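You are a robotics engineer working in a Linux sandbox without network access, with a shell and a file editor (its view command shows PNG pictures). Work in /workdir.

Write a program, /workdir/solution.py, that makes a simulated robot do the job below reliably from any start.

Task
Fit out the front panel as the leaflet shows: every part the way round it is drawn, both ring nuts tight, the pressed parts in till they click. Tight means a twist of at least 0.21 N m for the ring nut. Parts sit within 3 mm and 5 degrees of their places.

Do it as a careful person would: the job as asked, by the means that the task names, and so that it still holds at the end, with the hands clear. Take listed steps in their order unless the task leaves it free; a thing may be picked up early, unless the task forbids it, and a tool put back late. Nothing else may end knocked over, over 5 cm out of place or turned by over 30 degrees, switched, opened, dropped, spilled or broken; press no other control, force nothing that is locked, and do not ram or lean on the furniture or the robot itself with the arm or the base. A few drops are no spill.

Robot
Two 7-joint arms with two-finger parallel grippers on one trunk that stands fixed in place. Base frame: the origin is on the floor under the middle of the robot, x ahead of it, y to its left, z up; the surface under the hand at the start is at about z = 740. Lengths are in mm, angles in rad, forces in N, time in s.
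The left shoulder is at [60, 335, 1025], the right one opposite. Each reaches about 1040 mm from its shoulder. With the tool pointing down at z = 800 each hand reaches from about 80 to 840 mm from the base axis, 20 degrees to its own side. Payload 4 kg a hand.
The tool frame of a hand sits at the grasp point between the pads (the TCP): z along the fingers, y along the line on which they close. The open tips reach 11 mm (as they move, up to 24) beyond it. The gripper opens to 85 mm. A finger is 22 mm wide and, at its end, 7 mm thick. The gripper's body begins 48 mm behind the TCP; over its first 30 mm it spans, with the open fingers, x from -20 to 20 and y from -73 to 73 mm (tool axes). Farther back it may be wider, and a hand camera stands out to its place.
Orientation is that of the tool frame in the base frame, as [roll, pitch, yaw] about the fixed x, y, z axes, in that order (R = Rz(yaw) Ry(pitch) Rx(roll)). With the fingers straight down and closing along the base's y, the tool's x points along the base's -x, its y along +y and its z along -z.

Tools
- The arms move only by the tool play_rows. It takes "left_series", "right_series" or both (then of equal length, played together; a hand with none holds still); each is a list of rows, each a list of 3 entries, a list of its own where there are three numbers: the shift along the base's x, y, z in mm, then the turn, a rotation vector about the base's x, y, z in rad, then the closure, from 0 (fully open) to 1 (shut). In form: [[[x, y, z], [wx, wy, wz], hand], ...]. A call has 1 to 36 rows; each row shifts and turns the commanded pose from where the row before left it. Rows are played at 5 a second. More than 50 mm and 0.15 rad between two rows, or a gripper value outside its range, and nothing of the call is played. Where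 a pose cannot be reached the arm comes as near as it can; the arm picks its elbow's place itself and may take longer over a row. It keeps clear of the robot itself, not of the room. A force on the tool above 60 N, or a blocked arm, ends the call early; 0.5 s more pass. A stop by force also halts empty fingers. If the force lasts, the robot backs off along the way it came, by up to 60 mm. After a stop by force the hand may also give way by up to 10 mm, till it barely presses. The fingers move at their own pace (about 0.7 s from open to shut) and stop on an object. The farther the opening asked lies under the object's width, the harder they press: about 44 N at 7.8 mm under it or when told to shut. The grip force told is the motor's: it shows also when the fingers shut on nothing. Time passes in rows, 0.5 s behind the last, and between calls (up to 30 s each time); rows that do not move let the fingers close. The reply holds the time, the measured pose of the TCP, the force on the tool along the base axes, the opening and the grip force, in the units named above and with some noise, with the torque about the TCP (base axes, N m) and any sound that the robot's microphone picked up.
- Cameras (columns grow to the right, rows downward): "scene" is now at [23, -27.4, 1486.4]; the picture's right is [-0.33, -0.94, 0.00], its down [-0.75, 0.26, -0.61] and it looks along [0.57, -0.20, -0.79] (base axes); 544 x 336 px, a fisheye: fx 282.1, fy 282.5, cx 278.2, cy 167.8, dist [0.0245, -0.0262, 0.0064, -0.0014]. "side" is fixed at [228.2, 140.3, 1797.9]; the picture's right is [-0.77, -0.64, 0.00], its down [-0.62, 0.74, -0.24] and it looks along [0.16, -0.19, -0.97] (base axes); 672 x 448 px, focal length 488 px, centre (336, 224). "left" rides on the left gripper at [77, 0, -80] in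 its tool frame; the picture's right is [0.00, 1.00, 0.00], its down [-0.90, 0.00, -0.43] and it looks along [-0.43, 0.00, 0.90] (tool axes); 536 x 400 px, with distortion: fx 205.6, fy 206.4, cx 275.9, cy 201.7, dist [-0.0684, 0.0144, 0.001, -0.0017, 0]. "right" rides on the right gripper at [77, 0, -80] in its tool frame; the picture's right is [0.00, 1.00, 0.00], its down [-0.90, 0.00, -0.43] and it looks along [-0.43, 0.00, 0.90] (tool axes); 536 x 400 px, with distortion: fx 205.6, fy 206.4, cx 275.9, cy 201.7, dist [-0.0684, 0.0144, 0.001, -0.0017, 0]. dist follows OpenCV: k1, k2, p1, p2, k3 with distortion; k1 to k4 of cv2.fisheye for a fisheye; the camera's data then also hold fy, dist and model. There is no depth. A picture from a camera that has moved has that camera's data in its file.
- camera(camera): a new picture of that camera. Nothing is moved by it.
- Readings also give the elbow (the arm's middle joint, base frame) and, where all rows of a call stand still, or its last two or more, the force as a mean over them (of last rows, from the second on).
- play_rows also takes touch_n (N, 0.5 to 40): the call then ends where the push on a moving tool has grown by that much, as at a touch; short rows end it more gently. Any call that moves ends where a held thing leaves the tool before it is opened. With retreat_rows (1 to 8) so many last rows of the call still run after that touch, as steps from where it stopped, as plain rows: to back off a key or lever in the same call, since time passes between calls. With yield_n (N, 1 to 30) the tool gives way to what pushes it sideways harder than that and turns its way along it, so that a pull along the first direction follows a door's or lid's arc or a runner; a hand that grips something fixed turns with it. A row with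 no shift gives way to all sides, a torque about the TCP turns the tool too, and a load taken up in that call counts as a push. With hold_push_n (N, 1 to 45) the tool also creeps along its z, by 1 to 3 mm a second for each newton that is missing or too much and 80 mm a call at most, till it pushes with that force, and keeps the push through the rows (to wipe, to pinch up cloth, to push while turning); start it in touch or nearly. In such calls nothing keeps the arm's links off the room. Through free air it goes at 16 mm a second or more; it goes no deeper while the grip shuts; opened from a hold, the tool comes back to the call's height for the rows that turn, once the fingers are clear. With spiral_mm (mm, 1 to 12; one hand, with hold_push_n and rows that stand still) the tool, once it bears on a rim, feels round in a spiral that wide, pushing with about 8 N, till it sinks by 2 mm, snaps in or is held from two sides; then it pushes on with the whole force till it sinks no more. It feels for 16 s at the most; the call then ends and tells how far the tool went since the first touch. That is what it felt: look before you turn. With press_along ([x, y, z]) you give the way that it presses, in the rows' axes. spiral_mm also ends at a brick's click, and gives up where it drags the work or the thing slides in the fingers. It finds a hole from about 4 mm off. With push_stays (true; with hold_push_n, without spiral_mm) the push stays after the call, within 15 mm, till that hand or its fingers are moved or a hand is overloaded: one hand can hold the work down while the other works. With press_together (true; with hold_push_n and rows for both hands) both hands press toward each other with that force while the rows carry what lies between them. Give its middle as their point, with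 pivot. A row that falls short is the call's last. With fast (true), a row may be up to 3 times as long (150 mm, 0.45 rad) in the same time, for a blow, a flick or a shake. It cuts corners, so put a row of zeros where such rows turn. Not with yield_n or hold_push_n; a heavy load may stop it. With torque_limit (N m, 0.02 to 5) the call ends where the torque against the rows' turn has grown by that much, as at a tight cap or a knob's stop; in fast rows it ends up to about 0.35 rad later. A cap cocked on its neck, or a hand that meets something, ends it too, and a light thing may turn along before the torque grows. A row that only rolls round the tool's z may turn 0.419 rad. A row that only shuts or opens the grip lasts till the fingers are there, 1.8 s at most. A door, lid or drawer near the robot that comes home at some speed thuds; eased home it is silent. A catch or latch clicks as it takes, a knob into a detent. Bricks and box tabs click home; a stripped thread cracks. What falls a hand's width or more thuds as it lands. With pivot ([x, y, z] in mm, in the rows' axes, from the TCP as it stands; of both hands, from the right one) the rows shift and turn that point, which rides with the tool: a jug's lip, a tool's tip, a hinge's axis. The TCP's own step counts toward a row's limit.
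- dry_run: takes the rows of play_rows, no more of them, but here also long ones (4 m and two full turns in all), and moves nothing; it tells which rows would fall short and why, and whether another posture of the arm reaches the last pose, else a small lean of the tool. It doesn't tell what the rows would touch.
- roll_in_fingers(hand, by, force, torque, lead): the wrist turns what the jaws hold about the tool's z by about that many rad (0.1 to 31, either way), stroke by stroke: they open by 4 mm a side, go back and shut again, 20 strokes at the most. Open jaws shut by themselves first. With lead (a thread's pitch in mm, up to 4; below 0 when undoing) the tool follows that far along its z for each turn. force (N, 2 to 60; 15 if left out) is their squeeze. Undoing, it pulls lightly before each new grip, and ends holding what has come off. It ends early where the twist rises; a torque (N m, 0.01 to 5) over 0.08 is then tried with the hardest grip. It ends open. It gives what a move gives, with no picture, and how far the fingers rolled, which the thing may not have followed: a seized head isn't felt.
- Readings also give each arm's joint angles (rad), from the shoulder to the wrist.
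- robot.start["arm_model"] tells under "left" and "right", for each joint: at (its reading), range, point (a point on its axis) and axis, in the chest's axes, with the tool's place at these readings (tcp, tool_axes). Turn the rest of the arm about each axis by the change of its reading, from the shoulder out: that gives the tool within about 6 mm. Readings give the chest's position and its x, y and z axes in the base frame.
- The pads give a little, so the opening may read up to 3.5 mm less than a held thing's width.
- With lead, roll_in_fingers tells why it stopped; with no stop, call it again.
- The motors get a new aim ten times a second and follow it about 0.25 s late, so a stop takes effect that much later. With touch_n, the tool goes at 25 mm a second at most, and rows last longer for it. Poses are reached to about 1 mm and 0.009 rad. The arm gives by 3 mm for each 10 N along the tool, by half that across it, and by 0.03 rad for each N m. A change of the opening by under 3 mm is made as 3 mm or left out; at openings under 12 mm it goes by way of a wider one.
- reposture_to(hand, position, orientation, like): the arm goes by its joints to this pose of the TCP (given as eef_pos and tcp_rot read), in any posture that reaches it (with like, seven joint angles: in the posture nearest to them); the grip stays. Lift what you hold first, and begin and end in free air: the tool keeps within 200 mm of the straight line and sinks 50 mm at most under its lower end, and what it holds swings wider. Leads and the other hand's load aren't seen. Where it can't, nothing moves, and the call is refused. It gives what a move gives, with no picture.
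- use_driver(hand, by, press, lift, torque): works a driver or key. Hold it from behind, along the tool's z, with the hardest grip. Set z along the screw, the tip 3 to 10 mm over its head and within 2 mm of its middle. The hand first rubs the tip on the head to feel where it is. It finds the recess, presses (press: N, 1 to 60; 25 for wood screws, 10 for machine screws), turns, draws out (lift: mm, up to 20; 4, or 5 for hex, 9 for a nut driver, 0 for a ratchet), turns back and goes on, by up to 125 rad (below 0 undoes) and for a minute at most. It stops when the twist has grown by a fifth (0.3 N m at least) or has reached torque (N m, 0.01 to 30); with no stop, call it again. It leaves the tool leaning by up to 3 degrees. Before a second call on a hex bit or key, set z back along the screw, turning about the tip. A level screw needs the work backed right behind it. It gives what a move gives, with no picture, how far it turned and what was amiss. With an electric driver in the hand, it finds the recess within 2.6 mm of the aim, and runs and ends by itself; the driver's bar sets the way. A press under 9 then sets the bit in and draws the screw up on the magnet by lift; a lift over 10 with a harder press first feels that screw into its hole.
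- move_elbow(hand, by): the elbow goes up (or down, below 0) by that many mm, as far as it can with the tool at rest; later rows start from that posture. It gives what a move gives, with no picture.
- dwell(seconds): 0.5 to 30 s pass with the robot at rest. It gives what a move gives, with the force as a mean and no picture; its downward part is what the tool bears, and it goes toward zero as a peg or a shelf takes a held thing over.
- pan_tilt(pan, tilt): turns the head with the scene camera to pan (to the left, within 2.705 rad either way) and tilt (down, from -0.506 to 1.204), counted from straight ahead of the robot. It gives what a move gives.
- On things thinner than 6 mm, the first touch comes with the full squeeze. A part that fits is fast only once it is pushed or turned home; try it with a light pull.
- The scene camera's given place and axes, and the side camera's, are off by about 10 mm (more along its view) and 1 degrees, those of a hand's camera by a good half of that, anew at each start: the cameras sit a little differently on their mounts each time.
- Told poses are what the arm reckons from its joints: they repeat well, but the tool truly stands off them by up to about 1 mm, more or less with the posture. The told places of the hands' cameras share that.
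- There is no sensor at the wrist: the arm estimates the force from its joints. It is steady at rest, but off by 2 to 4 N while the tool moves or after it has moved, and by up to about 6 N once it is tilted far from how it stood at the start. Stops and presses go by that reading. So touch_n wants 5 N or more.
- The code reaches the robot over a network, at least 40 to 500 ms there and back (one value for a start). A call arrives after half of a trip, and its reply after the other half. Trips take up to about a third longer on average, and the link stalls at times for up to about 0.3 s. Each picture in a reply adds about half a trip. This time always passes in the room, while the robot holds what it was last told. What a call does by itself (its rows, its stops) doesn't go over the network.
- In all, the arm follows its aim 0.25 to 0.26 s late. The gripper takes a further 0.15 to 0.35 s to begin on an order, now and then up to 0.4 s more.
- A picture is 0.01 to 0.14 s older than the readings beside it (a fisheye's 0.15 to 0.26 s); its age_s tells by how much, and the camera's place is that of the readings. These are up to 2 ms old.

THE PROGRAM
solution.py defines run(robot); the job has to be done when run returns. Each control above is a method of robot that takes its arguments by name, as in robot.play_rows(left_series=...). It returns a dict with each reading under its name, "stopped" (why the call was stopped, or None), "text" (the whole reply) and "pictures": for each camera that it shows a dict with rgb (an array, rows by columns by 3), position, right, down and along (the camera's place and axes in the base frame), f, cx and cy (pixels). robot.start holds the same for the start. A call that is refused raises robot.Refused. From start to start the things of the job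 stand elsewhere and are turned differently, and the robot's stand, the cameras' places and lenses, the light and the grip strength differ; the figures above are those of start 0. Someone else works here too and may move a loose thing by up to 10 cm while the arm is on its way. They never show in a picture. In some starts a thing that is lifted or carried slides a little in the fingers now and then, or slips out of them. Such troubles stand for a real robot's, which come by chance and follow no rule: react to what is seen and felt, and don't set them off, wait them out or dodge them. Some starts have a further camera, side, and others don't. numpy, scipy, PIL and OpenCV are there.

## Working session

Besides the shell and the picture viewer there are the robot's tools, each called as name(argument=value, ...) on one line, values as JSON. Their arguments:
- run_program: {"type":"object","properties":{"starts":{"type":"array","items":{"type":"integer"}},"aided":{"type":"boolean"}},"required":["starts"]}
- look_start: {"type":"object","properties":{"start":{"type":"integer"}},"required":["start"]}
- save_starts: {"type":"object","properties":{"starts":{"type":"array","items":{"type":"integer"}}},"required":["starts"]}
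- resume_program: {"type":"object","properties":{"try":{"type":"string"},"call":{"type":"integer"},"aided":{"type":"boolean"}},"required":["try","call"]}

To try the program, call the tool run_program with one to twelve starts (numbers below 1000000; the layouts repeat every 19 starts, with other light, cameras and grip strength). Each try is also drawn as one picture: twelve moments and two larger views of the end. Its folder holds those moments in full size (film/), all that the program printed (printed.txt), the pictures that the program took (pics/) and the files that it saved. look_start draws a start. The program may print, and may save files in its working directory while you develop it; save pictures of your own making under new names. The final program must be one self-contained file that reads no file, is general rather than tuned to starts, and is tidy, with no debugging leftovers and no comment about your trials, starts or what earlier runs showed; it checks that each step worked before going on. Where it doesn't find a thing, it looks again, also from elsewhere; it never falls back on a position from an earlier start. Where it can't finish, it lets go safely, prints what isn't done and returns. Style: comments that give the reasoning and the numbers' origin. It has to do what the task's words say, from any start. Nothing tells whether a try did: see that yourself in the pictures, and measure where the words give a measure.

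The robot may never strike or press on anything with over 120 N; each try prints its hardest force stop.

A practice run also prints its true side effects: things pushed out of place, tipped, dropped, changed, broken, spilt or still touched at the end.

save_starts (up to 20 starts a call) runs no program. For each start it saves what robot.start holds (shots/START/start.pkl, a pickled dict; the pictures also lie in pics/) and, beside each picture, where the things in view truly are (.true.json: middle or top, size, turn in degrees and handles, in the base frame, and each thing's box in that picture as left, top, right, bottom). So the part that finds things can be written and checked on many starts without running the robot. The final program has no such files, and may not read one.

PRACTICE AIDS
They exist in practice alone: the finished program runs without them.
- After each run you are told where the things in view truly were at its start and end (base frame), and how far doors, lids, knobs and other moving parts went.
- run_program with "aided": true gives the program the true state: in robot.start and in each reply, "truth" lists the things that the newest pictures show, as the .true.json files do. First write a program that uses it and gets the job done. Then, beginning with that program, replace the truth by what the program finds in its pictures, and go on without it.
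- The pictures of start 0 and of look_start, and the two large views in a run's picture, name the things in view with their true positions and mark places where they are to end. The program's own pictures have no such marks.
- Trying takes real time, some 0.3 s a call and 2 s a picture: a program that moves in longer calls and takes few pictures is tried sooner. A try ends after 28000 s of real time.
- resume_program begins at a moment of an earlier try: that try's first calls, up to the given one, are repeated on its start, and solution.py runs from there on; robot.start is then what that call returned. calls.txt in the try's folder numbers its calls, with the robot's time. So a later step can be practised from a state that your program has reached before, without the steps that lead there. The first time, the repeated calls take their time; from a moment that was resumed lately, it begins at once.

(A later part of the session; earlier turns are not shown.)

View /workdir/v/a.png

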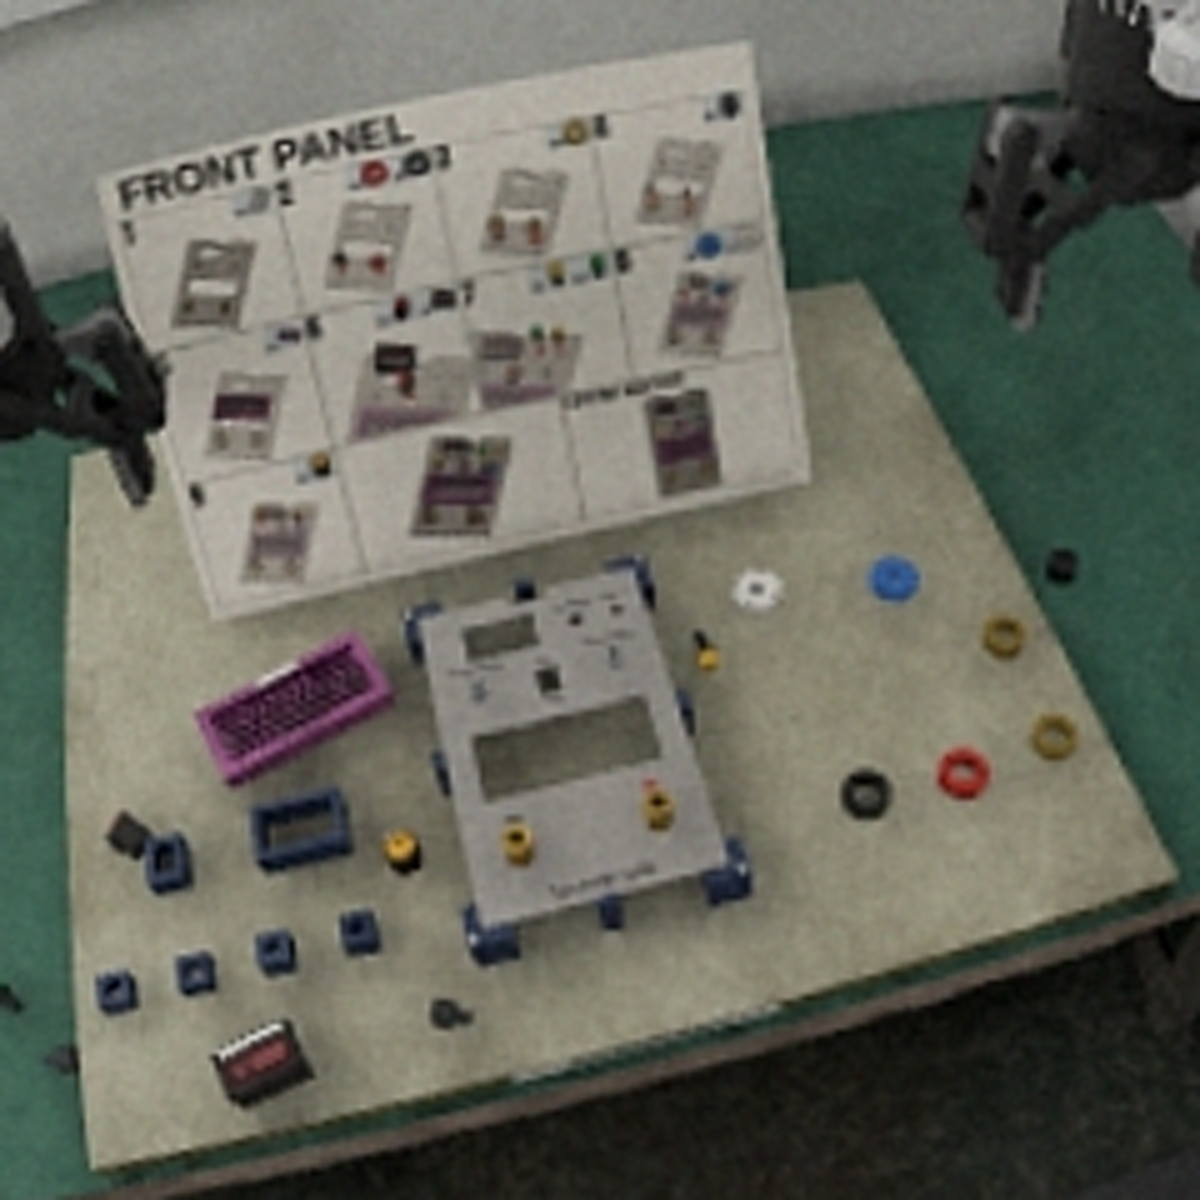

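View /workdir/v/b.png

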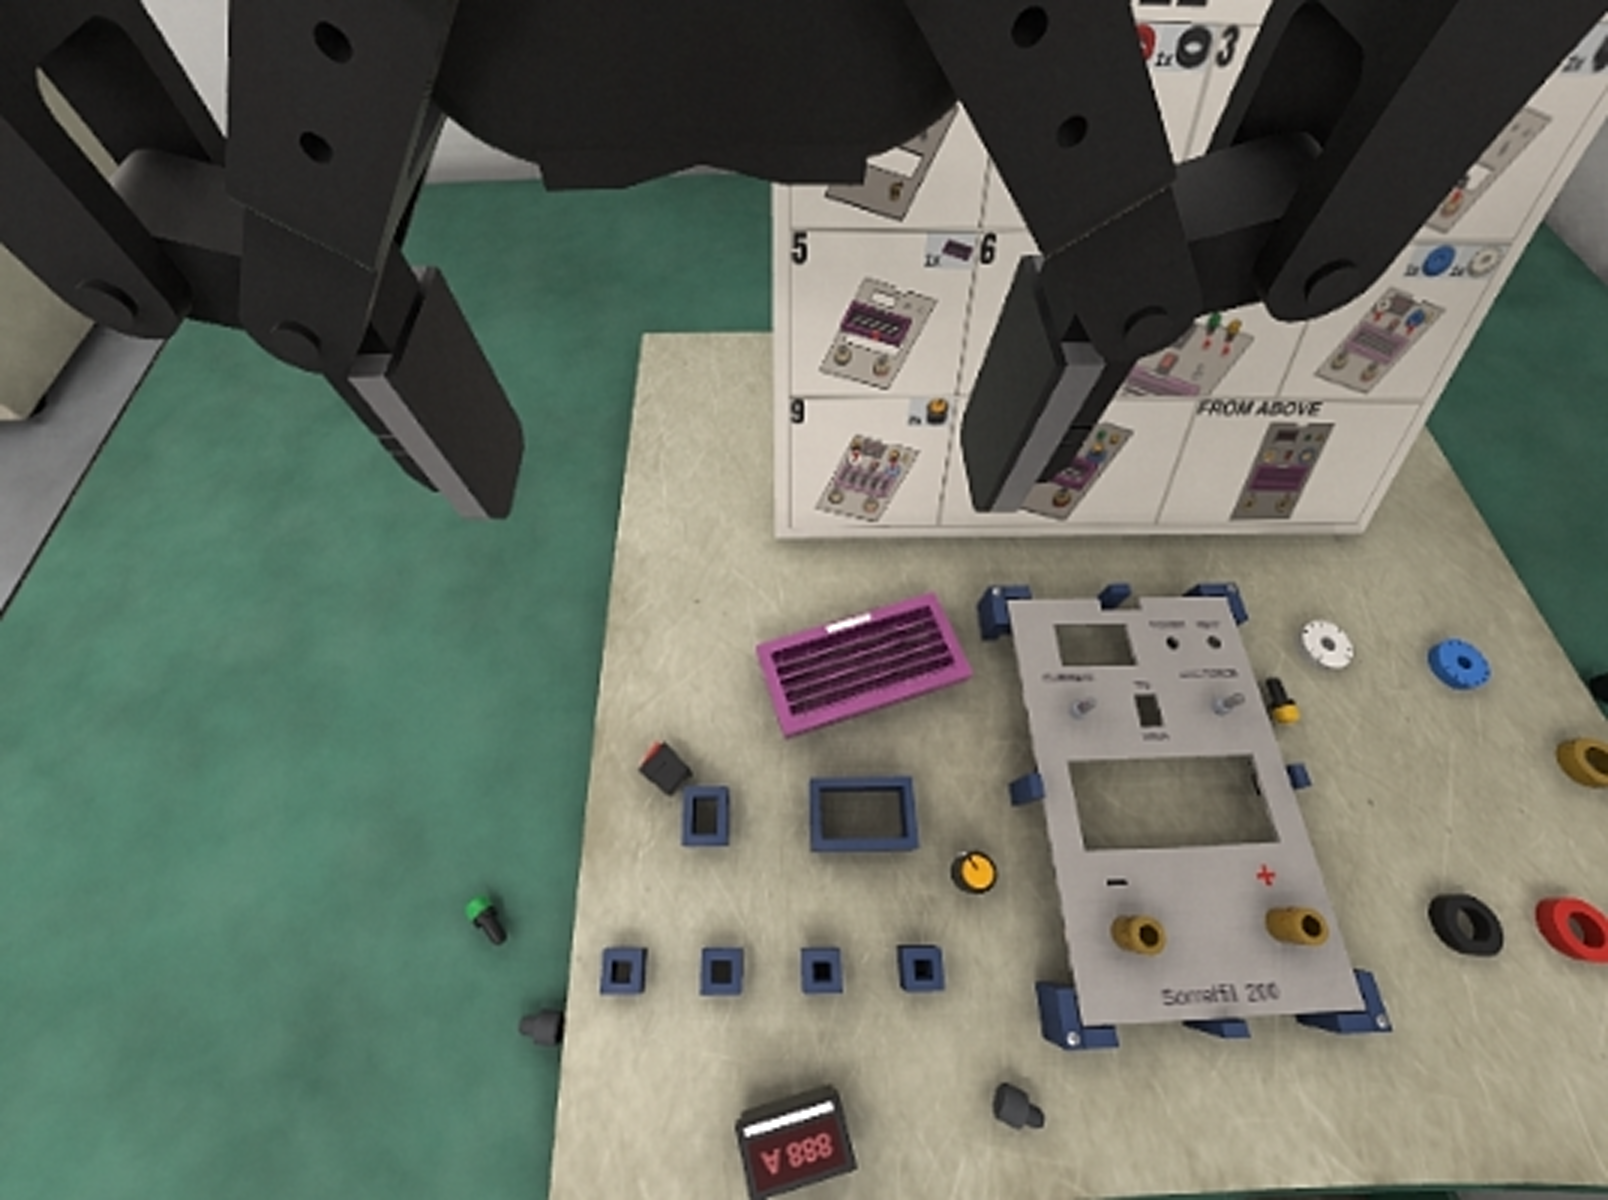

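```bash
cd /workdir; python3 - <<'E'
import json,pickle,numpy as np
for s in range(20):
    th={}
    cams=[]
    for c in ['scene','left','right','side']:
        try: d=json.load(open(f'/workdir/shots/{s}/pics/000_{c}.true.json')); cams.append(c)
        except: continue
        for t in d['things']: th[(t['name'],tuple(t['centre']))]=t
    st=pickle.load(open(f'shots/{s}/start.pkl','rb'))
    P=[t for t in th.values() if t['name']=='panel plate'][0]
    print('== start',s,list(st['pictures']),P['centre'],P['yaw'],'n',len(th),st['left_eef_pos'],st['right_eef_pos'],st['head pan, tilt'],st['chest position'],st['chest axes'][0])
    out=[]
    for k,t in sorted(th.items()):
        if t['name']=='panel plate': continue
        c=np.array(t['centre'])-[P['centre'][0],P['centre'][1],0]
        out.append('%s(%d,%d,%d|%d,t%d)'%(''.join(w[:2] for w in t['name'].split()),*c,t['yaw'],t['tilt']))
    print('   ',' '.join(out))
E
```

```text
== start 0 ['scene', 'right', 'left', 'side'] [498.0, -60.0, 783.0] -90.0 n 16 [520.1, 156.9, 1034.9] [438.4, -321.3, 1102.5] [-0.333, 0.918] [-0.1, 0.0, 1024.8] [1.0, 0.0004, 0.0]
    blinri(-78,-162,759|2,t0) blscri(70,-234,759|149,t0) cume(-153,205,768|104,t0) duca(-147,98,763|-108,t90) duca(-113,334,748|86,t90) grla(-63,371,746|-137,t90) pokn(-41,107,763|-61,t0) pokn(55,-351,748|-43,t180) reinri(-82,-222,759|170,t0) rinu(-75,-285,760|-90,t0) rinu(5,-285,760|-90,t0) rosw(16,275,762|-132,t85) velo(76,159,765|-73,t0) whscri(85,-145,759|-90,t0) yela(49,-100,761|-4,t90)
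== start 1 ['scene', 'right', 'left', 'side'] [498.0, 40.0, 783.0] -90.0 n 16 [435.4, 149.0, 1071.4] [498.0, -218.3, 1049.4] [0.332, 0.791] [0.2, -0.2, 1024.7] [1.0, 0.0, 0.0]
    blinri(-75,-145,759|-90,t0) blscri(73,-228,759|-4,t0) cume(13,353,754|-179,t84) duca(-171,6,763|-18,t90) duca(-112,345,748|147,t90) grla(-128,338,746|48,t90) pokn(-112,-151,763|-89,t0) pokn(-87,-98,763|70,t0) reinri(-75,-215,759|-90,t0) rinu(-75,-285,760|-90,t0) rinu(5,-285,760|-90,t0) rosw(-43,189,762|155,t85) velo(76,222,765|88,t0) whscri(69,-155,759|163,t0) yela(-35,-125,761|51,t90)
== start 2 ['scene', 'right', 'left', 'side'] [398.0, 90.0, 783.0] -90.0 n 16 [444.3, 313.7, 1036.5] [453.0, -77.0, 1090.4] [0.0, 1.047] [0.0, 0.1, 1024.9] [1.0, 0.0, 0.0]
    blinri(-75,-145,759|-90,t0) blscri(102,-200,759|155,t0) cume(6,341,761|73,t25) duca(-153,258,763|49,t90) duca(10,98,763|-128,t90) grla(-91,263,761|138,t90) pokn(-162,-37,763|-70,t0) pokn(47,-271,763|84,t0) reinri(-75,-215,759|-90,t0) rinu(-75,-285,760|-90,t0) rinu(5,-285,760|-90,t0) rosw(18,220,762|-135,t85) velo(101,228,765|-77,t0) whscri(85,-145,759|-90,t0) yela(-147,48,761|16,t90)
== start 3 ['scene', 'right', 'left', 'side'] [448.0, 90.0, 783.0] -90.0 n 16 [458.4, 291.3, 1071.1] [444.1, -117.9, 1100.7] [-0.033, 1.077] [-0.1, -0.1, 1024.7] [1.0, 0.0, 0.0]
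    blinri(-75,-145,759|-90,t0) blscri(78,-199,759|-100,t0) cume(-10,165,770|-90,t0) duca(-78,343,748|47,t90) duca(30,95,763|-75,t90) grla(-32,318,761|122,t90) pokn(-122,-179,763|155,t0) pokn(-119,-370,748|-11,t0) reinri(-75,-215,759|-90,t0) rinu(-75,-285,760|-90,t0) rinu(5,-285,760|-90,t0) rosw(36,130,762|38,t85) velo(61,265,765|-102,t0) whscri(85,-145,759|-90,t0) yela(-153,306,761|-53,t90)
== start 4 ['scene', 'right', 'left', 'side'] [548.0, 40.0, 783.0] -90.0 n 16 [483.9, 246.9, 1077.3] [429.4, -164.4, 1075.8] [-0.134, 0.958] [0.1, -0.0, 1024.8] [1.0, 0.0004, 0.0]
    blinri(-75,-145,759|-90,t0) blscri(85,-215,759|-90,t0) cume(40,134,768|148,t0) duca(-165,134,763|11,t90) duca(34,200,763|40,t90) grla(-13,115,761|-85,t90) pokn(-148,-182,763|33,t0) pokn(-32,-380,748|151,t0) reinri(-75,-215,759|-90,t0) rinu(-75,-285,760|-90,t0) rinu(5,-285,760|-90,t0) rosw(-44,236,762|-173,t85) velo(80,298,765|108,t0) whscri(85,-145,759|-90,t0) yela(-148,305,761|-145,t90)
== start 5 ['scene', 'right', 'left', 'side'] [448.0, 90.0, 783.0] -90.0 n 16 [458.7, 291.4, 1051.5] [444.5, -117.5, 1056.7] [0.464, 1.201] [-0.1, -0.1, 1025.0] [1.0, 0.0, 0.0]
    blinri(-60,-163,759|88,t0) blscri(85,-215,759|-90,t0) cume(-37,110,768|-133,t0) duca(-168,335,748|-71,t90) duca(24,256,763|-71,t90) grla(-22,292,761|-159,t90) pokn(-160,-256,763|13,t0) pokn(116,-290,763|-179,t0) reinri(-75,-215,759|-90,t0) rinu(-58,-303,760|77,t0) rinu(5,-285,760|-90,t0) rosw(-162,159,762|-56,t85) velo(77,190,765|-90,t0) whscri(85,-145,759|-90,t0) yela(-68,334,746|-144,t90)
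== start 6 ['scene', 'right', 'left', 'side'] [448.0, -110.0, 783.0] -90.0 n 16 [439.1, 135.2, 1087.7] [440.1, -318.8, 1073.8] [0.229, 0.75] [0.1, 0.1, 1024.8] [1.0, 0.0004, 0.0]
    blinri(-83,-157,759|87,t0) blscri(68,-231,759|-126,t0) cume(-41,355,753|83,t0) duca(-139,-26,763|-52,t90) duca(-104,108,763|-98,t90) grla(29,-113,761|14,t90) pokn(-147,33,763|-18,t0) pokn(25,-374,748|131,t0) reinri(-75,-215,759|-90,t0) rinu(-75,-285,760|-90,t0) rinu(5,-285,760|-90,t0) rosw(-154,355,747|82,t85) velo(61,308,765|-120,t0) whscri(85,-145,759|-90,t0) yela(-3,123,761|-143,t90)
== start 7 ['scene', 'right', 'left', 'side'] [448.0, -60.0, 783.0] -90.0 n 16 [373.0, 42.4, 1043.1] [445.6, -311.5, 1088.8] [-0.003, 1.063] [0.3, -0.0, 1024.9] [1.0, 0.0004, 0.0]
    blinri(-73,-162,759|47,t0) blscri(85,-215,759|-90,t0) cume(-96,350,754|156,t84) duca(-158,173,763|-170,t90) duca(-113,139,763|-179,t90) grla(-16,337,746|177,t90) pokn(-155,-71,763|-125,t0) pokn(-129,-169,763|-128,t0) reinri(-75,-215,759|-90,t0) rinu(-75,-285,760|-90,t0) rinu(-10,-275,760|35,t0) rosw(-3,223,762|11,t85) velo(102,166,765|89,t0) whscri(72,-157,759|167,t0) yela(-137,55,761|-98,t90)
== start 8 ['scene', 'right', 'left', 'side'] [548.0, -10.0, 783.0] -90.0 n 16 [518.6, 162.5, 1017.9] [445.9, -311.0, 1049.5] [0.452, 0.855] [0.0, -0.1, 1024.7] [1.0, 0.0004, 0.0]
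    blinri(-75,-145,759|-90,t0) blscri(105,-222,759|100,t0) cume(-135,337,762|65,t24) duca(-161,77,763|140,t90) duca(22,331,751|140,t180) grla(-153,33,761|-163,t90) pokn(-149,-257,763|34,t0) pokn(36,-350,748|167,t0) reinri(-75,-215,759|-90,t0) rinu(-75,-297,760|-134,t0) rinu(19,-303,760|-176,t0) rosw(-32,339,752|106,t170) velo(67,147,765|107,t0) whscri(85,-145,759|-90,t0) yela(-5,-110,761|-12,t90)
== start 9 ['scene', 'right', 'left', 'side'] [448.0, 40.0, 783.0] -90.0 n 16 [419.5, 188.4, 1090.5] [433.5, -153.8, 1086.0] [-0.04, 0.929] [0.1, -0.0, 1024.8] [1.0, 0.0, 0.0]
    blinri(-73,-159,759|-102,t0) blscri(85,-215,759|-90,t0) cume(-91,368,753|-29,t0) duca(-183,198,763|-172,t90) duca(34,175,763|-4,t90) grla(-166,-172,761|-23,t90) pokn(-42,-357,748|141,t0) pokn(43,125,763|-174,t0) reinri(-75,-215,759|-90,t0) rinu(-81,-300,760|-45,t0) rinu(5,-285,760|-90,t0) rosw(-129,282,762|12,t85) velo(67,317,765|-7,t0) whscri(85,-145,759|-90,t0) yela(-157,348,746|15,t90)
== start 10 ['scene', 'right', 'left', 'side'] [448.0, 40.0, 783.0] -90.0 n 16 [445.3, 312.0, 1068.5] [429.5, -164.0, 1089.6] [0.625, 1.201] [-0.0, -0.0, 1024.8] [1.0, 0.0004, 0.0]
    blinri(-75,-145,759|-90,t0) blscri(87,-203,759|138,t0) cume(-137,257,768|-155,t0) duca(-59,379,748|-79,t90) duca(-56,305,763|110,t90) grla(-31,-137,761|140,t90) pokn(-165,-162,763|101,t0) pokn(153,-254,763|-137,t0) reinri(-75,-215,759|-90,t0) rinu(-75,-285,760|-90,t0) rinu(5,-285,760|-90,t0) rosw(9,275,762|-37,t85) velo(68,264,765|89,t0) whscri(76,-149,759|85,t0) yela(-138,338,746|-41,t90)
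== start 11 ['scene', 'right', 'left', 'side'] [498.0, -10.0, 783.0] -90.0 n 16 [514.2, 176.0, 1041.2] [483.4, -247.6, 1020.7] [0.456, 0.681] [-0.0, -0.1, 1024.8] [1.0, 0.0004, 0.0]
    blinri(-63,-163,759|72,t0) blscri(85,-215,759|-90,t0) cume(-127,365,753|-140,t0) duca(-31,352,748|19,t90) duca(11,234,763|-173,t90) grla(-166,123,761|159,t90) pokn(-167,-58,763|-56,t0) pokn(-150,-215,763|34,t0) reinri(-65,-226,759|165,t0) rinu(-75,-285,760|-90,t0) rinu(31,-282,760|-120,t0) rosw(-70,353,747|84,t85) velo(79,260,765|81,t0) whscri(85,-145,759|-90,t0) yela(-29,102,761|27,t90)
== start 12 ['scene', 'right', 'left', 'side'] [448.0, 90.0, 783.0] -90.0 n 16 [553.3, 396.5, 1012.0] [453.6, -73.7, 1079.8] [0.033, 0.88] [-0.0, 0.1, 1024.6] [1.0, 0.0, 0.0]
    blinri(-75,-145,759|-90,t0) blscri(106,-228,759|-146,t0) cume(-78,338,761|87,t26) duca(-132,334,748|96,t90) duca(-115,167,763|-12,t90) grla(-54,106,761|-107,t90) pokn(-115,-297,763|-175,t0) pokn(120,-349,748|-44,t180) reinri(-75,-215,759|-90,t0) rinu(-75,-285,760|-90,t0) rinu(5,-285,760|-90,t0) rosw(-168,39,762|-145,t85) velo(113,187,765|78,t0) whscri(88,-127,759|77,t0) yela(-141,85,761|-75,t90)
== start 13 ['scene', 'right', 'left', 'side'] [498.0, -10.0, 783.0] -90.0 n 16 [500.6, 210.5, 1012.8] [495.4, -223.8, 1043.4] [0.148, 0.887] [0.1, 0.1, 1024.9] [1.0, 0.0004, 0.0]
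    blinri(-75,-145,759|-90,t0) blscri(85,-215,759|-90,t0) cume(-10,342,761|-77,t22) duca(-157,271,763|-39,t90) duca(-79,336,748|106,t90) grla(-103,-99,761|75,t90) pokn(-170,-113,763|57,t0) pokn(-147,-52,763|-51,t0) reinri(-75,-215,759|-90,t0) rinu(-75,-285,760|-90,t0) rinu(5,-285,760|-90,t0) rosw(-156,62,762|170,t85) velo(111,183,765|-109,t0) whscri(67,-127,759|-56,t0) yela(39,278,761|105,t90)
== start 14 ['scene', 'right', 'left', 'side'] [498.0, -110.0, 783.0] -90.0 n 16 [374.3, 38.8, 1058.8] [443.7, -313.8, 1070.6] [-0.216, 1.018] [-0.0, -0.0, 1024.9] [1.0, 0.0004, 0.0]
    blinri(-75,-145,759|-90,t0) blscri(85,-215,759|-90,t0) cume(-18,347,753|-108,t0) duca(-176,189,763|-47,t90) duca(-163,338,748|-108,t90) grla(-74,260,761|-34,t90) pokn(-163,-84,763|136,t0) pokn(-116,-124,763|149,t0) reinri(-75,-215,759|-90,t0) rinu(-88,-270,760|51,t0) rinu(5,-285,760|-90,t0) rosw(-124,253,762|-136,t85) velo(109,283,765|174,t0) whscri(67,-145,759|-120,t0) yela(-141,-40,761|-127,t90)
== start 15 ['scene', 'right', 'left', 'side'] [398.0, 90.0, 783.0] -90.0 n 16 [433.7, 153.2, 1113.9] [484.7, -245.8, 1033.2] [0.082, 1.115] [0.1, 0.1, 1025.0] [1.0, 0.0004, 0.0]
    blinri(-75,-145,759|-90,t0) blscri(85,-215,759|-90,t0) cume(-153,-76,768|108,t0) duca(-169,110,763|-49,t90) duca(-137,185,763|121,t90) grla(-176,164,761|-128,t90) pokn(-135,-298,763|44,t0) pokn(72,-263,763|166,t0) reinri(-58,-228,759|158,t0) rinu(-75,-285,760|-90,t0) rinu(5,-285,760|-90,t0) rosw(-27,299,762|48,t85) velo(81,269,765|-152,t0) whscri(85,-145,759|-90,t0) yela(-185,-6,761|-91,t90)
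== start 16 ['scene', 'right', 'left', 'side'] [398.0, 90.0, 783.0] -90.0 n 16 [459.8, 288.6, 1035.8] [444.4, -117.6, 1083.9] [0.134, 1.037] [0.0, -0.1, 1024.8] [1.0, 0.0, 0.0]
    blinri(-75,-145,759|-90,t0) blscri(85,-215,759|-90,t0) cume(38,156,768|-73,t0) duca(-137,15,763|-132,t90) duca(-131,360,748|91,t90) grla(-4,227,761|-12,t90) pokn(-132,-128,763|-2,t0) pokn(121,-264,763|100,t0) reinri(-75,-215,759|-90,t0) rinu(-75,-285,760|-90,t0) rinu(23,-271,760|-104,t0) rosw(-142,137,762|80,t85) velo(91,268,765|-119,t0) whscri(85,-145,759|-90,t0) yela(-111,138,761|-2,t90)
== start 17 ['scene', 'right', 'left', 'side'] [548.0, -10.0, 783.0] -90.0 n 16 [426.9, 170.2, 1067.0] [459.3, -290.6, 1023.0] [0.389, 0.805] [-0.1, -0.0, 1024.8] [1.0, 0.0004, 0.0]
    blinri(-73,-158,759|71,t0) blscri(85,-215,759|-90,t0) cume(-144,314,768|82,t0) duca(37,312,763|81,t90) duca(41,139,763|126,t90) grla(-33,335,746|156,t90) pokn(-120,-112,763|28,t0) pokn(130,-247,763|-21,t0) reinri(-75,-215,759|-90,t0) rinu(-84,-299,760|-64,t0) rinu(-3,-304,760|43,t0) rosw(-73,374,747|50,t85) velo(90,226,765|5,t0) whscri(85,-145,759|-90,t0) yela(-139,91,761|9,t90)Traceback (most recent call last):
  File "<stdin>", line 10, in <module>
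IndexError: list index out of range
```

```bash
cd /workdir; python3 - <<'E'
import cv2,numpy as np
ims=[cv2.imread(f'shots/{s}/pics/000_scene.png') for s in range(20)]
print([i.shape for i in ims])
ims=[cv2.resize(i,(544,336)) for i in ims]
cv2.imwrite('v/a.png',np.vstack([np.hstack(ims[r*3:r*3+3]) for r in range(3)]))
cv2.imwrite('v/b.png',np.vstack([np.hstack(ims[9+r*3:9+r*3+3]) for r in range(3)]))
import json
for s in range(20):
    for c in ['scene','left','right']:
        d=json.load(open(f'shots/{s}/pics/000_{c}.json'))
        print(s,c,d['f'],d['cx'],d['cy'],d.get('dist'),d.get('model'),cv2.imread(f'shots/{s}/pics/000_{c}.png').shape, end=' | ')
    print()
E
```

```text
[(336, 544, 3), (336, 544, 3), (336, 544, 3), (336, 544, 3), (336, 544, 3), (336, 544, 3), (336, 544, 3), (336, 544, 3), (336, 544, 3), (336, 544, 3), (336, 544, 3), (336, 544, 3), (336, 544, 3), (336, 544, 3), (336, 544, 3), (336, 544, 3), (336, 544, 3), (336, 544, 3), (336, 544, 3), (336, 544, 3)]
0 scene 282.1 278.2 167.8 [0.0245, -0.0262, 0.0064, -0.0014] fisheye (336, 544, 3) | 0 left 205.6 275.9 201.7 [-0.0684, 0.0144, 0.001, -0.0017, 0] radial (400, 536, 3) | 0 right 205.6 275.9 201.7 [-0.0684, 0.0144, 0.001, -0.0017, 0] radial (400, 536, 3) | 
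1 scene 282.1 278.2 167.8 [0.0245, -0.0262, 0.0064, -0.0014] fisheye (336, 544, 3) | 1 left 205.6 275.9 201.7 [-0.0684, 0.0144, 0.001, -0.0017, 0] radial (400, 536, 3) | 1 right 205.6 275.9 201.7 [-0.0684, 0.0144, 0.001, -0.0017, 0] radial (400, 536, 3) | 
2 scene 282.1 278.2 167.8 [0.0245, -0.0262, 0.0064, -0.0014] fisheye (336, 544, 3) | 2 left 205.6 275.9 201.7 [-0.0684, 0.0144, 0.001, -0.0017, 0] radial (400, 536, 3) | 2 right 205.6 275.9 201.7 [-0.0684, 0.0144, 0.001, -0.0017, 0] radial (400, 536, 3) | 
3 scene 282.1 278.2 167.8 [0.0245, -0.0262, 0.0064, -0.0014] fisheye (336, 544, 3) | 3 left 205.6 275.9 201.7 [-0.0684, 0.0144, 0.001, -0.0017, 0] radial (400, 536, 3) | 3 right 205.6 275.9 201.7 [-0.0684, 0.0144, 0.001, -0.0017, 0] radial (400, 536, 3) | 
4 scene 282.1 278.2 167.8 [0.0245, -0.0262, 0.0064, -0.0014] fisheye (336, 544, 3) | 4 left 205.6 275.9 201.7 [-0.0684, 0.0144, 0.001, -0.0017, 0] radial (400, 536, 3) | 4 right 205.6 275.9 201.7 [-0.0684, 0.0144, 0.001, -0.0017, 0] radial (400, 536, 3) | 
5 scene 282.1 278.2 167.8 [0.0245, -0.0262, 0.0064, -0.0014] fisheye (336, 544, 3) | 5 left 205.6 275.9 201.7 [-0.0684, 0.0144, 0.001, -0.0017, 0] radial (400, 536, 3) | 5 right 205.6 275.9 201.7 [-0.0684, 0.0144, 0.001, -0.0017, 0] radial (400, 536, 3) | 
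6 scene 282.1 278.2 167.8 [0.0245, -0.0262, 0.0064, -0.0014] fisheye (336, 544, 3) | 6 left 205.6 275.9 201.7 [-0.0684, 0.0144, 0.001, -0.0017, 0] radial (400, 536, 3) | 6 right 205.6 275.9 201.7 [-0.0684, 0.0144, 0.001, -0.0017, 0] radial (400, 536, 3) | 
7 scene 282.1 278.2 167.8 [0.0245, -0.0262, 0.0064, -0.0014] fisheye (336, 544, 3) | 7 left 205.6 275.9 201.7 [-0.0684, 0.0144, 0.001, -0.0017, 0] radial (400, 536, 3) | 7 right 205.6 275.9 201.7 [-0.0684, 0.0144, 0.001, -0.0017, 0] radial (400, 536, 3) | 
8 scene 282.1 278.2 167.8 [0.0245, -0.0262, 0.0064, -0.0014] fisheye (336, 544, 3) | 8 left 205.6 275.9 201.7 [-0.0684, 0.0144, 0.001, -0.0017, 0] radial (400, 536, 3) | 8 right 205.6 275.9 201.7 [-0.0684, 0.0144, 0.001, -0.0017, 0] radial (400, 536, 3) | 
9 scene 282.1 278.2 167.8 [0.0245, -0.0262, 0.0064, -0.0014] fisheye (336, 544, 3) | 9 left 205.6 275.9 201.7 [-0.0684, 0.0144, 0.001, -0.0017, 0] radial (400, 536, 3) | 9 right 205.6 275.9 201.7 [-0.0684, 0.0144, 0.001, -0.0017, 0] radial (400, 536, 3) | 
10 scene 282.1 278.2 167.8 [0.0245, -0.0262, 0.0064, -0.0014] fisheye (336, 544, 3) | 10 left 205.6 275.9 201.7 [-0.0684, 0.0144, 0.001, -0.0017, 0] radial (400, 536, 3) | 10 right 205.6 275.9 201.7 [-0.0684, 0.0144, 0.001, -0.0017, 0] radial (400, 536, 3) | 
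11 scene 282.1 278.2 167.8 [0.0245, -0.0262, 0.0064, -0.0014] fisheye (336, 544, 3) | 11 left 205.6 275.9 201.7 [-0.0684, 0.0144, 0.001, -0.0017, 0] radial (400, 536, 3) | 11 right 205.6 275.9 201.7 [-0.0684, 0.0144, 0.001, -0.0017, 0] radial (400, 536, 3) | 
12 scene 282.1 278.2 167.8 [0.0245, -0.0262, 0.0064, -0.0014] fisheye (336, 544, 3) | 12 left 205.6 275.9 201.7 [-0.0684, 0.0144, 0.001, -0.0017, 0] radial (400, 536, 3) | 12 right 205.6 275.9 201.7 [-0.0684, 0.0144, 0.001, -0.0017, 0] radial (400, 536, 3) | 
13 scene 282.1 278.2 167.8 [0.0245, -0.0262, 0.0064, -0.0014] fisheye (336, 544, 3) | 13 left 205.6 275.9 201.7 [-0.0684, 0.0144, 0.001, -0.0017, 0] radial (400, 536, 3) | 13 right 205.6 275.9 201.7 [-0.0684, 0.0144, 0.001, -0.0017, 0] radial (400, 536, 3) | 
14 scene 282.1 278.2 167.8 [0.0245, -0.0262, 0.0064, -0.0014] fisheye (336, 544, 3) | 14 left 205.6 275.9 201.7 [-0.0684, 0.0144, 0.001, -0.0017, 0] radial (400, 536, 3) | 14 right 205.6 275.9 201.7 [-0.0684, 0.0144, 0.001, -0.0017, 0] radial (400, 536, 3) | 
15 scene 282.1 278.2 167.8 [0.0245, -0.0262, 0.0064, -0.0014] fisheye (336, 544, 3) | 15 left 205.6 275.9 201.7 [-0.0684, 0.0144, 0.001, -0.0017, 0] radial (400, 536, 3) | 15 right 205.6 275.9 201.7 [-0.0684, 0.0144, 0.001, -0.0017, 0] radial (400, 536, 3) | 
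16 scene 282.1 278.2 167.8 [0.0245, -0.0262, 0.0064, -0.0014] fisheye (336, 544, 3) | 16 left 205.6 275.9 201.7 [-0.0684, 0.0144, 0.001, -0.0017, 0] radial (400, 536, 3) | 16 right 205.6 275.9 201.7 [-0.0684, 0.0144, 0.001, -0.0017, 0] radial (400, 536, 3) | 
17 scene 282.1 278.2 167.8 [0.0245, -0.0262, 0.0064, -0.0014] fisheye (336, 544, 3) | 17 left 205.6 275.9 201.7 [-0.0684, 0.0144, 0.001, -0.0017, 0] radial (400, 536, 3) | 17 right 205.6 275.9 201.7 [-0.0684, 0.0144, 0.001, -0.0017, 0] radial (400, 536, 3) | 
18 scene 282.1 278.2 167.8 [0.0245, -0.0262, 0.0064, -0.0014] fisheye (336, 544, 3) | 18 left 205.6 275.9 201.7 [-0.0684, 0.0144, 0.001, -0.0017, 0] radial (400, 536, 3) | 18 right 205.6 275.9 201.7 [-0.0684, 0.0144, 0.001, -0.0017, 0] radial (400, 536, 3) | 
19 scene 282.1 278.2 167.8 [0.0245, -0.0262, 0.0064, -0.0014] fisheye (336, 544, 3) | 19 left 205.6 275.9 201.7 [-0.0684, 0.0144, 0.001, -0.0017, 0] radial (400, 536, 3) | 19 right 205.6 275.9 201.7 [-0.0684, 0.0144, 0.001, -0.0017, 0] radial (400, 536, 3) | 
```

View /workdir/v/a.png

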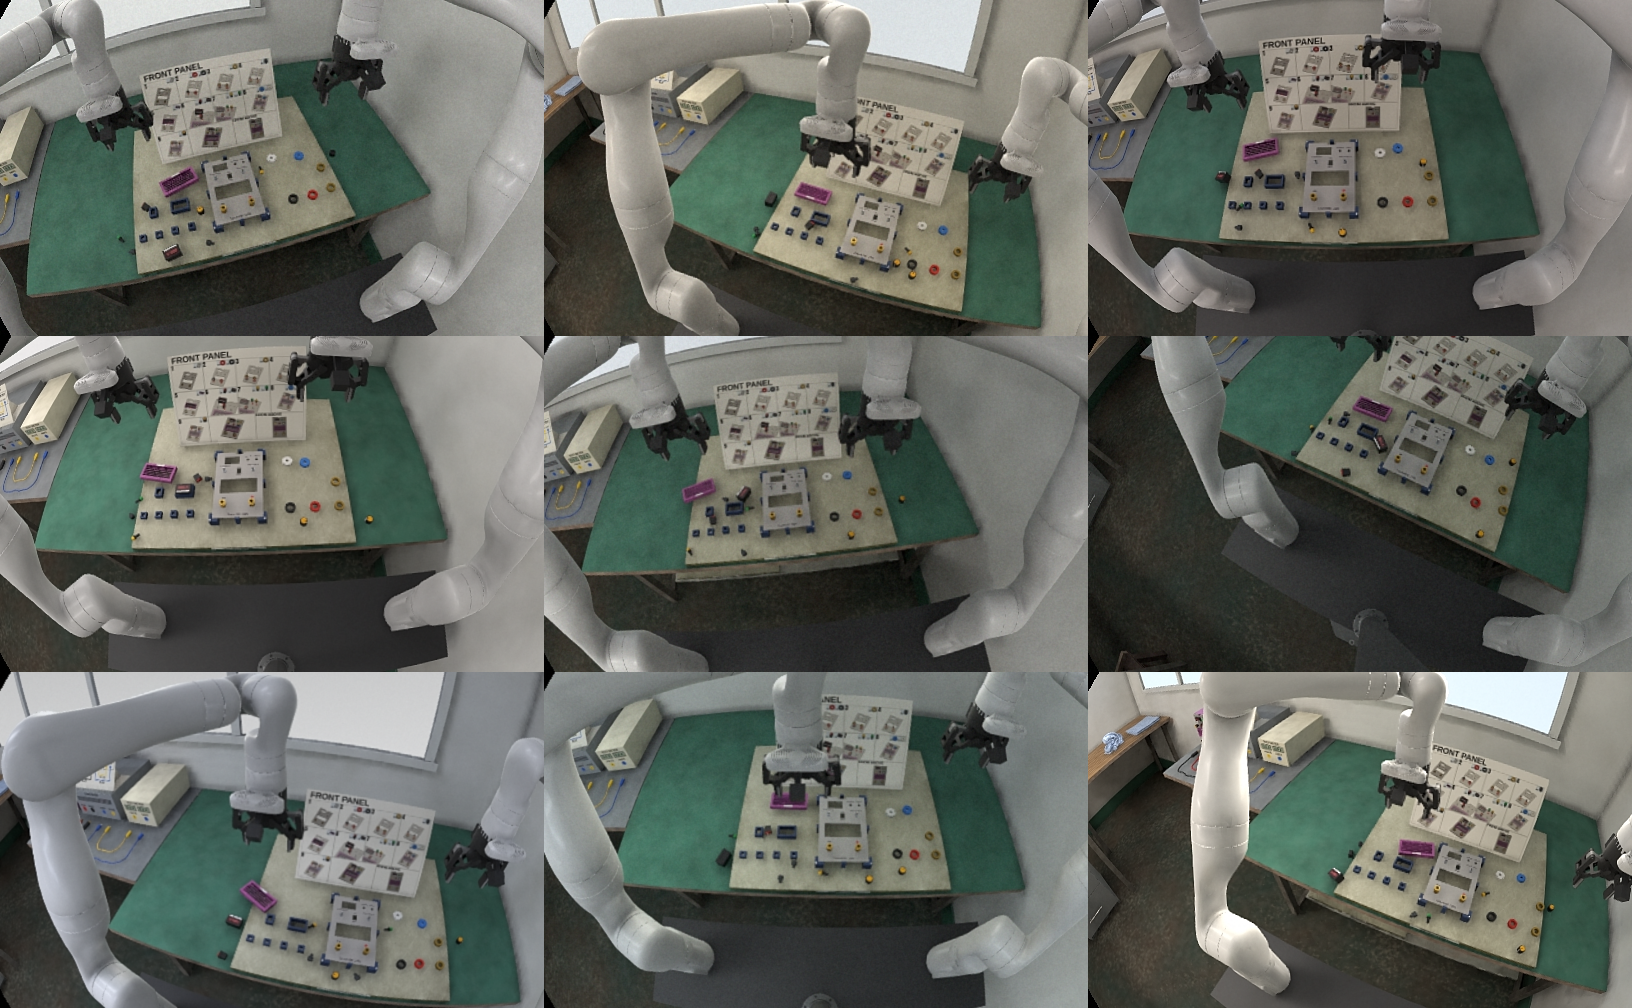

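```bash
cd /workdir; python3 - <<'E'
import json,pickle,numpy as np,cv2
for s in (18,19):
    th={}
    for c in ['scene','left','right','side']:
        try: d=json.load(open(f'/workdir/shots/{s}/pics/000_{c}.true.json'))
        except: continue
        for t in d['things']: th[(t['name'],tuple(t['centre']))]=t
    st=pickle.load(open(f'shots/{s}/start.pkl','rb'))
    print(s,list(st['pictures']),st['left_eef_pos'],st['right_eef_pos'])
    for k,t in sorted(th.items()): print('  ',t['name'],t['centre'],t['size'],t['yaw'],t['tilt'],t['foot_top_z'])
ims=[cv2.imread(f'shots/18/pics/000_{c}.png') for c in ('scene','left','right')]
ims=[cv2.resize(i,(536,400)) for i in ims]
cv2.imwrite('v/a.png',np.hstack(ims))
E
```

```text
18 ['scene', 'right', 'left', 'side'] [542.2, 36.0, 1066.0] [507.8, -493.3, 1049.8]
   black insulating ring [323.0, -205.0, 759.0] [30.0, 30.0, 9.0] -90.0 0 [755.0, 764.0]
   blue scale ring [483.0, -275.0, 759.0] [32.0, 32.0, 8.0] -90.0 0 [755.0, 763.0]
   current meter [380.0, 277.0, 762.0] [48.0, 29.0, 27.0] -39.0 25 [738.0, 786.0]
   dust cap [264.0, 203.0, 763.0] [16.0, 16.0, 21.0] 38.0 90 [755.0, 771.0]
   dust cap [389.0, 149.0, 763.0] [16.0, 16.0, 21.0] -87.0 90 [755.0, 771.0]
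   green lamp [228.0, 155.0, 761.0] [13.0, 13.0, 28.0] 25.0 90 [755.0, 768.0]
   leaflet [664.0, -60.0, 888.0] [420.0, 193.0, 265.0] -90.0 0 [755.0, 1020.0]
   pointer knob [279.0, 59.0, 763.0] [20.0, 20.0, 17.0] -101.0 0 [755.0, 772.0]
   pointer knob [397.0, -414.0, 748.0] [20.0, 20.0, 17.0] -107.0 0 [740.0, 757.0]
   red insulating ring [323.0, -275.0, 759.0] [30.0, 30.0, 9.0] -90.0 0 [755.0, 764.0]
   ring nut [341.0, -344.0, 760.0] [28.0, 28.0, 10.0] -145.0 0 [755.0, 765.0]
   ring nut [403.0, -345.0, 760.0] [28.0, 28.0, 10.0] -90.0 0 [755.0, 765.0]
   rocker switch [379.0, 218.0, 762.0] [15.0, 21.0, 27.0] -156.0 85 [754.0, 771.0]
   vent louvre [520.0, 191.0, 765.0] [116.0, 56.0, 20.0] -86.0 0 [755.0, 775.0]
   white scale ring [483.0, -205.0, 759.0] [32.0, 32.0, 8.0] -90.0 0 [755.0, 763.0]
   yellow lamp [231.0, -141.0, 761.0] [13.0, 13.0, 28.0] -163.0 90 [755.0, 768.0]
19 ['scene', 'right', 'left', 'side'] [433.2, 153.2, 1065.9] [434.9, -326.5, 1083.6]
   black insulating ring [420.0, -222.0, 759.0] [30.0, 30.0, 9.0] 2.0 0 [755.0, 764.0]
   blue scale ring [568.0, -294.0, 759.0] [32.0, 32.0, 8.0] 149.0 0 [755.0, 763.0]
   current meter [345.0, 145.0, 768.0] [48.0, 29.0, 27.0] 104.0 0 [755.0, 782.0]
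   dust cap [351.0, 38.0, 763.0] [16.0, 16.0, 21.0] -108.0 90 [755.0, 771.0]
   dust cap [385.0, 274.0, 748.0] [16.0, 16.0, 21.0] 86.0 90 [740.0, 756.0]
   green lamp [435.0, 311.0, 746.0] [13.0, 13.0, 28.0] -137.0 90 [740.0, 753.0]
   panel plate [498.0, -60.0, 783.0] [140.0, 220.0, 40.0] -90.0 0 [763.0, 803.0]
   pointer knob [457.0, 47.0, 763.0] [20.0, 20.0, 17.0] -61.0 0 [755.0, 772.0]
   pointer knob [553.0, -411.0, 748.0] [20.0, 20.0, 17.0] -43.0 180 [740.0, 757.0]
   red insulating ring [416.0, -282.0, 759.0] [30.0, 30.0, 9.0] 170.0 0 [755.0, 764.0]
   ring nut [423.0, -345.0, 760.0] [28.0, 28.0, 10.0] -90.0 0 [755.0, 765.0]
   ring nut [503.0, -345.0, 760.0] [28.0, 28.0, 10.0] -90.0 0 [755.0, 765.0]
   rocker switch [514.0, 215.0, 762.0] [15.0, 21.0, 27.0] -132.0 85 [754.0, 771.0]
   vent louvre [574.0, 99.0, 765.0] [116.0, 56.0, 20.0] -73.0 0 [755.0, 775.0]
   white scale ring [583.0, -205.0, 759.0] [32.0, 32.0, 8.0] -90.0 0 [755.0, 763.0]
   yellow lamp [547.0, -160.0, 761.0] [13.0, 13.0, 28.0] -4.0 90 [755.0, 768.0]
```

View /workdir/v/a.png

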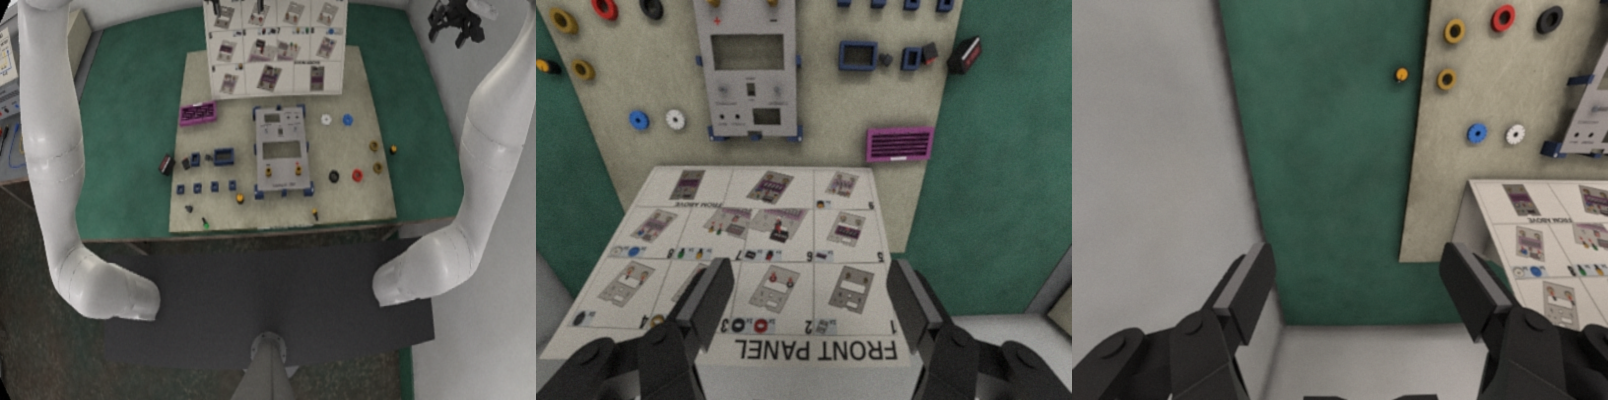

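look_start(start=8)

```text
t: 0.0
left_eef_pos: [518.6, 162.5, 1017.9]
left_tcp_rot: [-3.138, 0.002, -3.141]
left_ft_force: [0.0, 0.0, 0.0]
left_wrist_torque: [0.0, 0.0, 0.0]
left_grip_width: 85.2
left_grasp_force: 0.0
left_joint angles: [-0.11, 0.569, -0.794, 1.347, 0.4, 1.386, 2.466]
left_elbow: [280.0, 361.9, 1381.9]
right_eef_pos: [445.9, -311.0, 1049.5]
right_tcp_rot: [-3.141, 0.002, -3.141]
right_ft_force: [0.0, 0.0, 0.0]
right_wrist_torque: [0.0, 0.0, 0.0]
right_grip_width: 85.2
right_grasp_force: 0.0
right_joint angles: [-0.852, 0.649, -1.566, 1.6, 0.649, 1.541, 2.41]
right_elbow: [215.2, -524.9, 1363.9]
chest position: [0.0, -0.1, 1024.7]
chest axes: [[1.0, 0.0004, 0.0], [-0.0004, 1.0, 0.0], [0.0, 0.0, 1.0]]
head pan, tilt: [0.452, 0.855]
pictures: runs/002_start8/pics/000_scene.png, runs/002_start8/pics/000_right.png, runs/002_start8/pics/000_left.png, runs/002_start8/pics/000_side.png
```

```bash
cd /workdir; mkdir -p dev; cat > dev/base.py <<'E'
import numpy as np, pickle, cv2
from scipy.spatial.transform import Rotation as Rot
DOWN=np.array([[-1,0,0],[0,1,0],[0,0,-1.]])
def Rz(a): return Rot.from_rotvec([0,0,a]).as_matrix()
def Ry(a): return Rot.from_rotvec([0,a,0]).as_matrix()
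def Rx(a): return Rot.from_rotvec([a,0,0]).as_matrix()
CAM=np.array([77,0,-80.])
class X:
    def __init__(s,robot):
        s.r=robot; s.last=robot.start; s.g={'left':0,'right':0}; s.n=0
    def pose(s,h):
        return np.array(s.last[h+'_eef_pos'],float), Rot.from_euler('xyz',s.last[h+'_tcp_rot']).as_matrix()
    def take(s,rep):
        s.last=dict(s.last); s.last.update(rep); return rep
    def play(s,h,rows,**k):
        rep=s.take(s.r.play_rows(**{h+'_series':rows},**k))
        return rep
    def move(s,h,p=None,R=None,g=None,step=40,rot=0.14,**k):
        p0,R0=s.pose(h)
        p=p0 if p is None else np.array(p,float); R=R0 if R is None else R
        if g is not None: s.g[h]=g
        w=Rot.from_matrix(R@R0.T).as_rotvec(); d=p-p0
        n=int(max(1,np.ceil(np.linalg.norm(d)/step),np.ceil(np.linalg.norm(w)/rot)))
        rows=[[(d/n).tolist(),(w/n).tolist(),s.g[h]]]*n
        while rows:
            rep=s.play(h,rows[:36],**k); rows=rows[36:]
            if rep['stopped']: print('stopped',rep['stopped']); break
        return rep
    def snap(s,c,name):
        rep=s.take(s.r.camera(camera=c))
        d={k:v for k,v in s.last.items() if k!='pictures'}; d['pic']=rep['pictures'][c]; d['hand']=c
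        pickle.dump(d,open(name+'.pkl','wb'))
        cv2.imwrite(name+'.png',rep['pictures'][c]['rgb'][:,:,::-1])
        return rep['pictures'][c]
E
cat dev/base.py > solution.py; cat >> solution.py <<'E'
def run(robot):
    x=X(robot)
    P=[t for t in robot.start['truth'] if t['name']=='panel plate'][0]['centre'] if isinstance(robot.start['truth'],list) else None
    print(type(robot.start['truth']), robot.start['truth'])
    P=np.array([498,-60,0.])
    a=np.radians(55); up=np.array([np.cos(a),0,np.sin(a)]); nrm=np.array([-np.sin(a),0,np.cos(a)])
    foot=P+[168,0,755]
    R=Ry(-np.radians(42))@DOWN
    rep=x.move('right',[400,-450,1100]); print(rep['text'],list(rep.keys()),list(rep['pictures']))
    h='left'
    x.move(h,[480,100,1050],R)
    for i,u in enumerate([245,150,55]):
        for j,y in enumerate([150,50,-50,-150][::1 if i%2==0 else -1]):
            tgt=foot+up*u+[0,y,0]
            cam=tgt+nrm*150
            p=cam-R@CAM
            rep=x.move(h,p,R)
            print(p,x.pose(h)[0],rep['t'])
            x.snap(h,f'leaf_{i}_{y}')
    x.move(h,P+[0,0,1000],DOWN)
    for i,(dx,dy,z) in enumerate([(40,0,900),(80,0,830),(-20,0,840),(30,200,850),(-30,200,800)]):
        x.move(h,P+[dx,dy,z],DOWN)
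        x.snap(h,f'plate_{i}')
E
```

```text
(no output)
```

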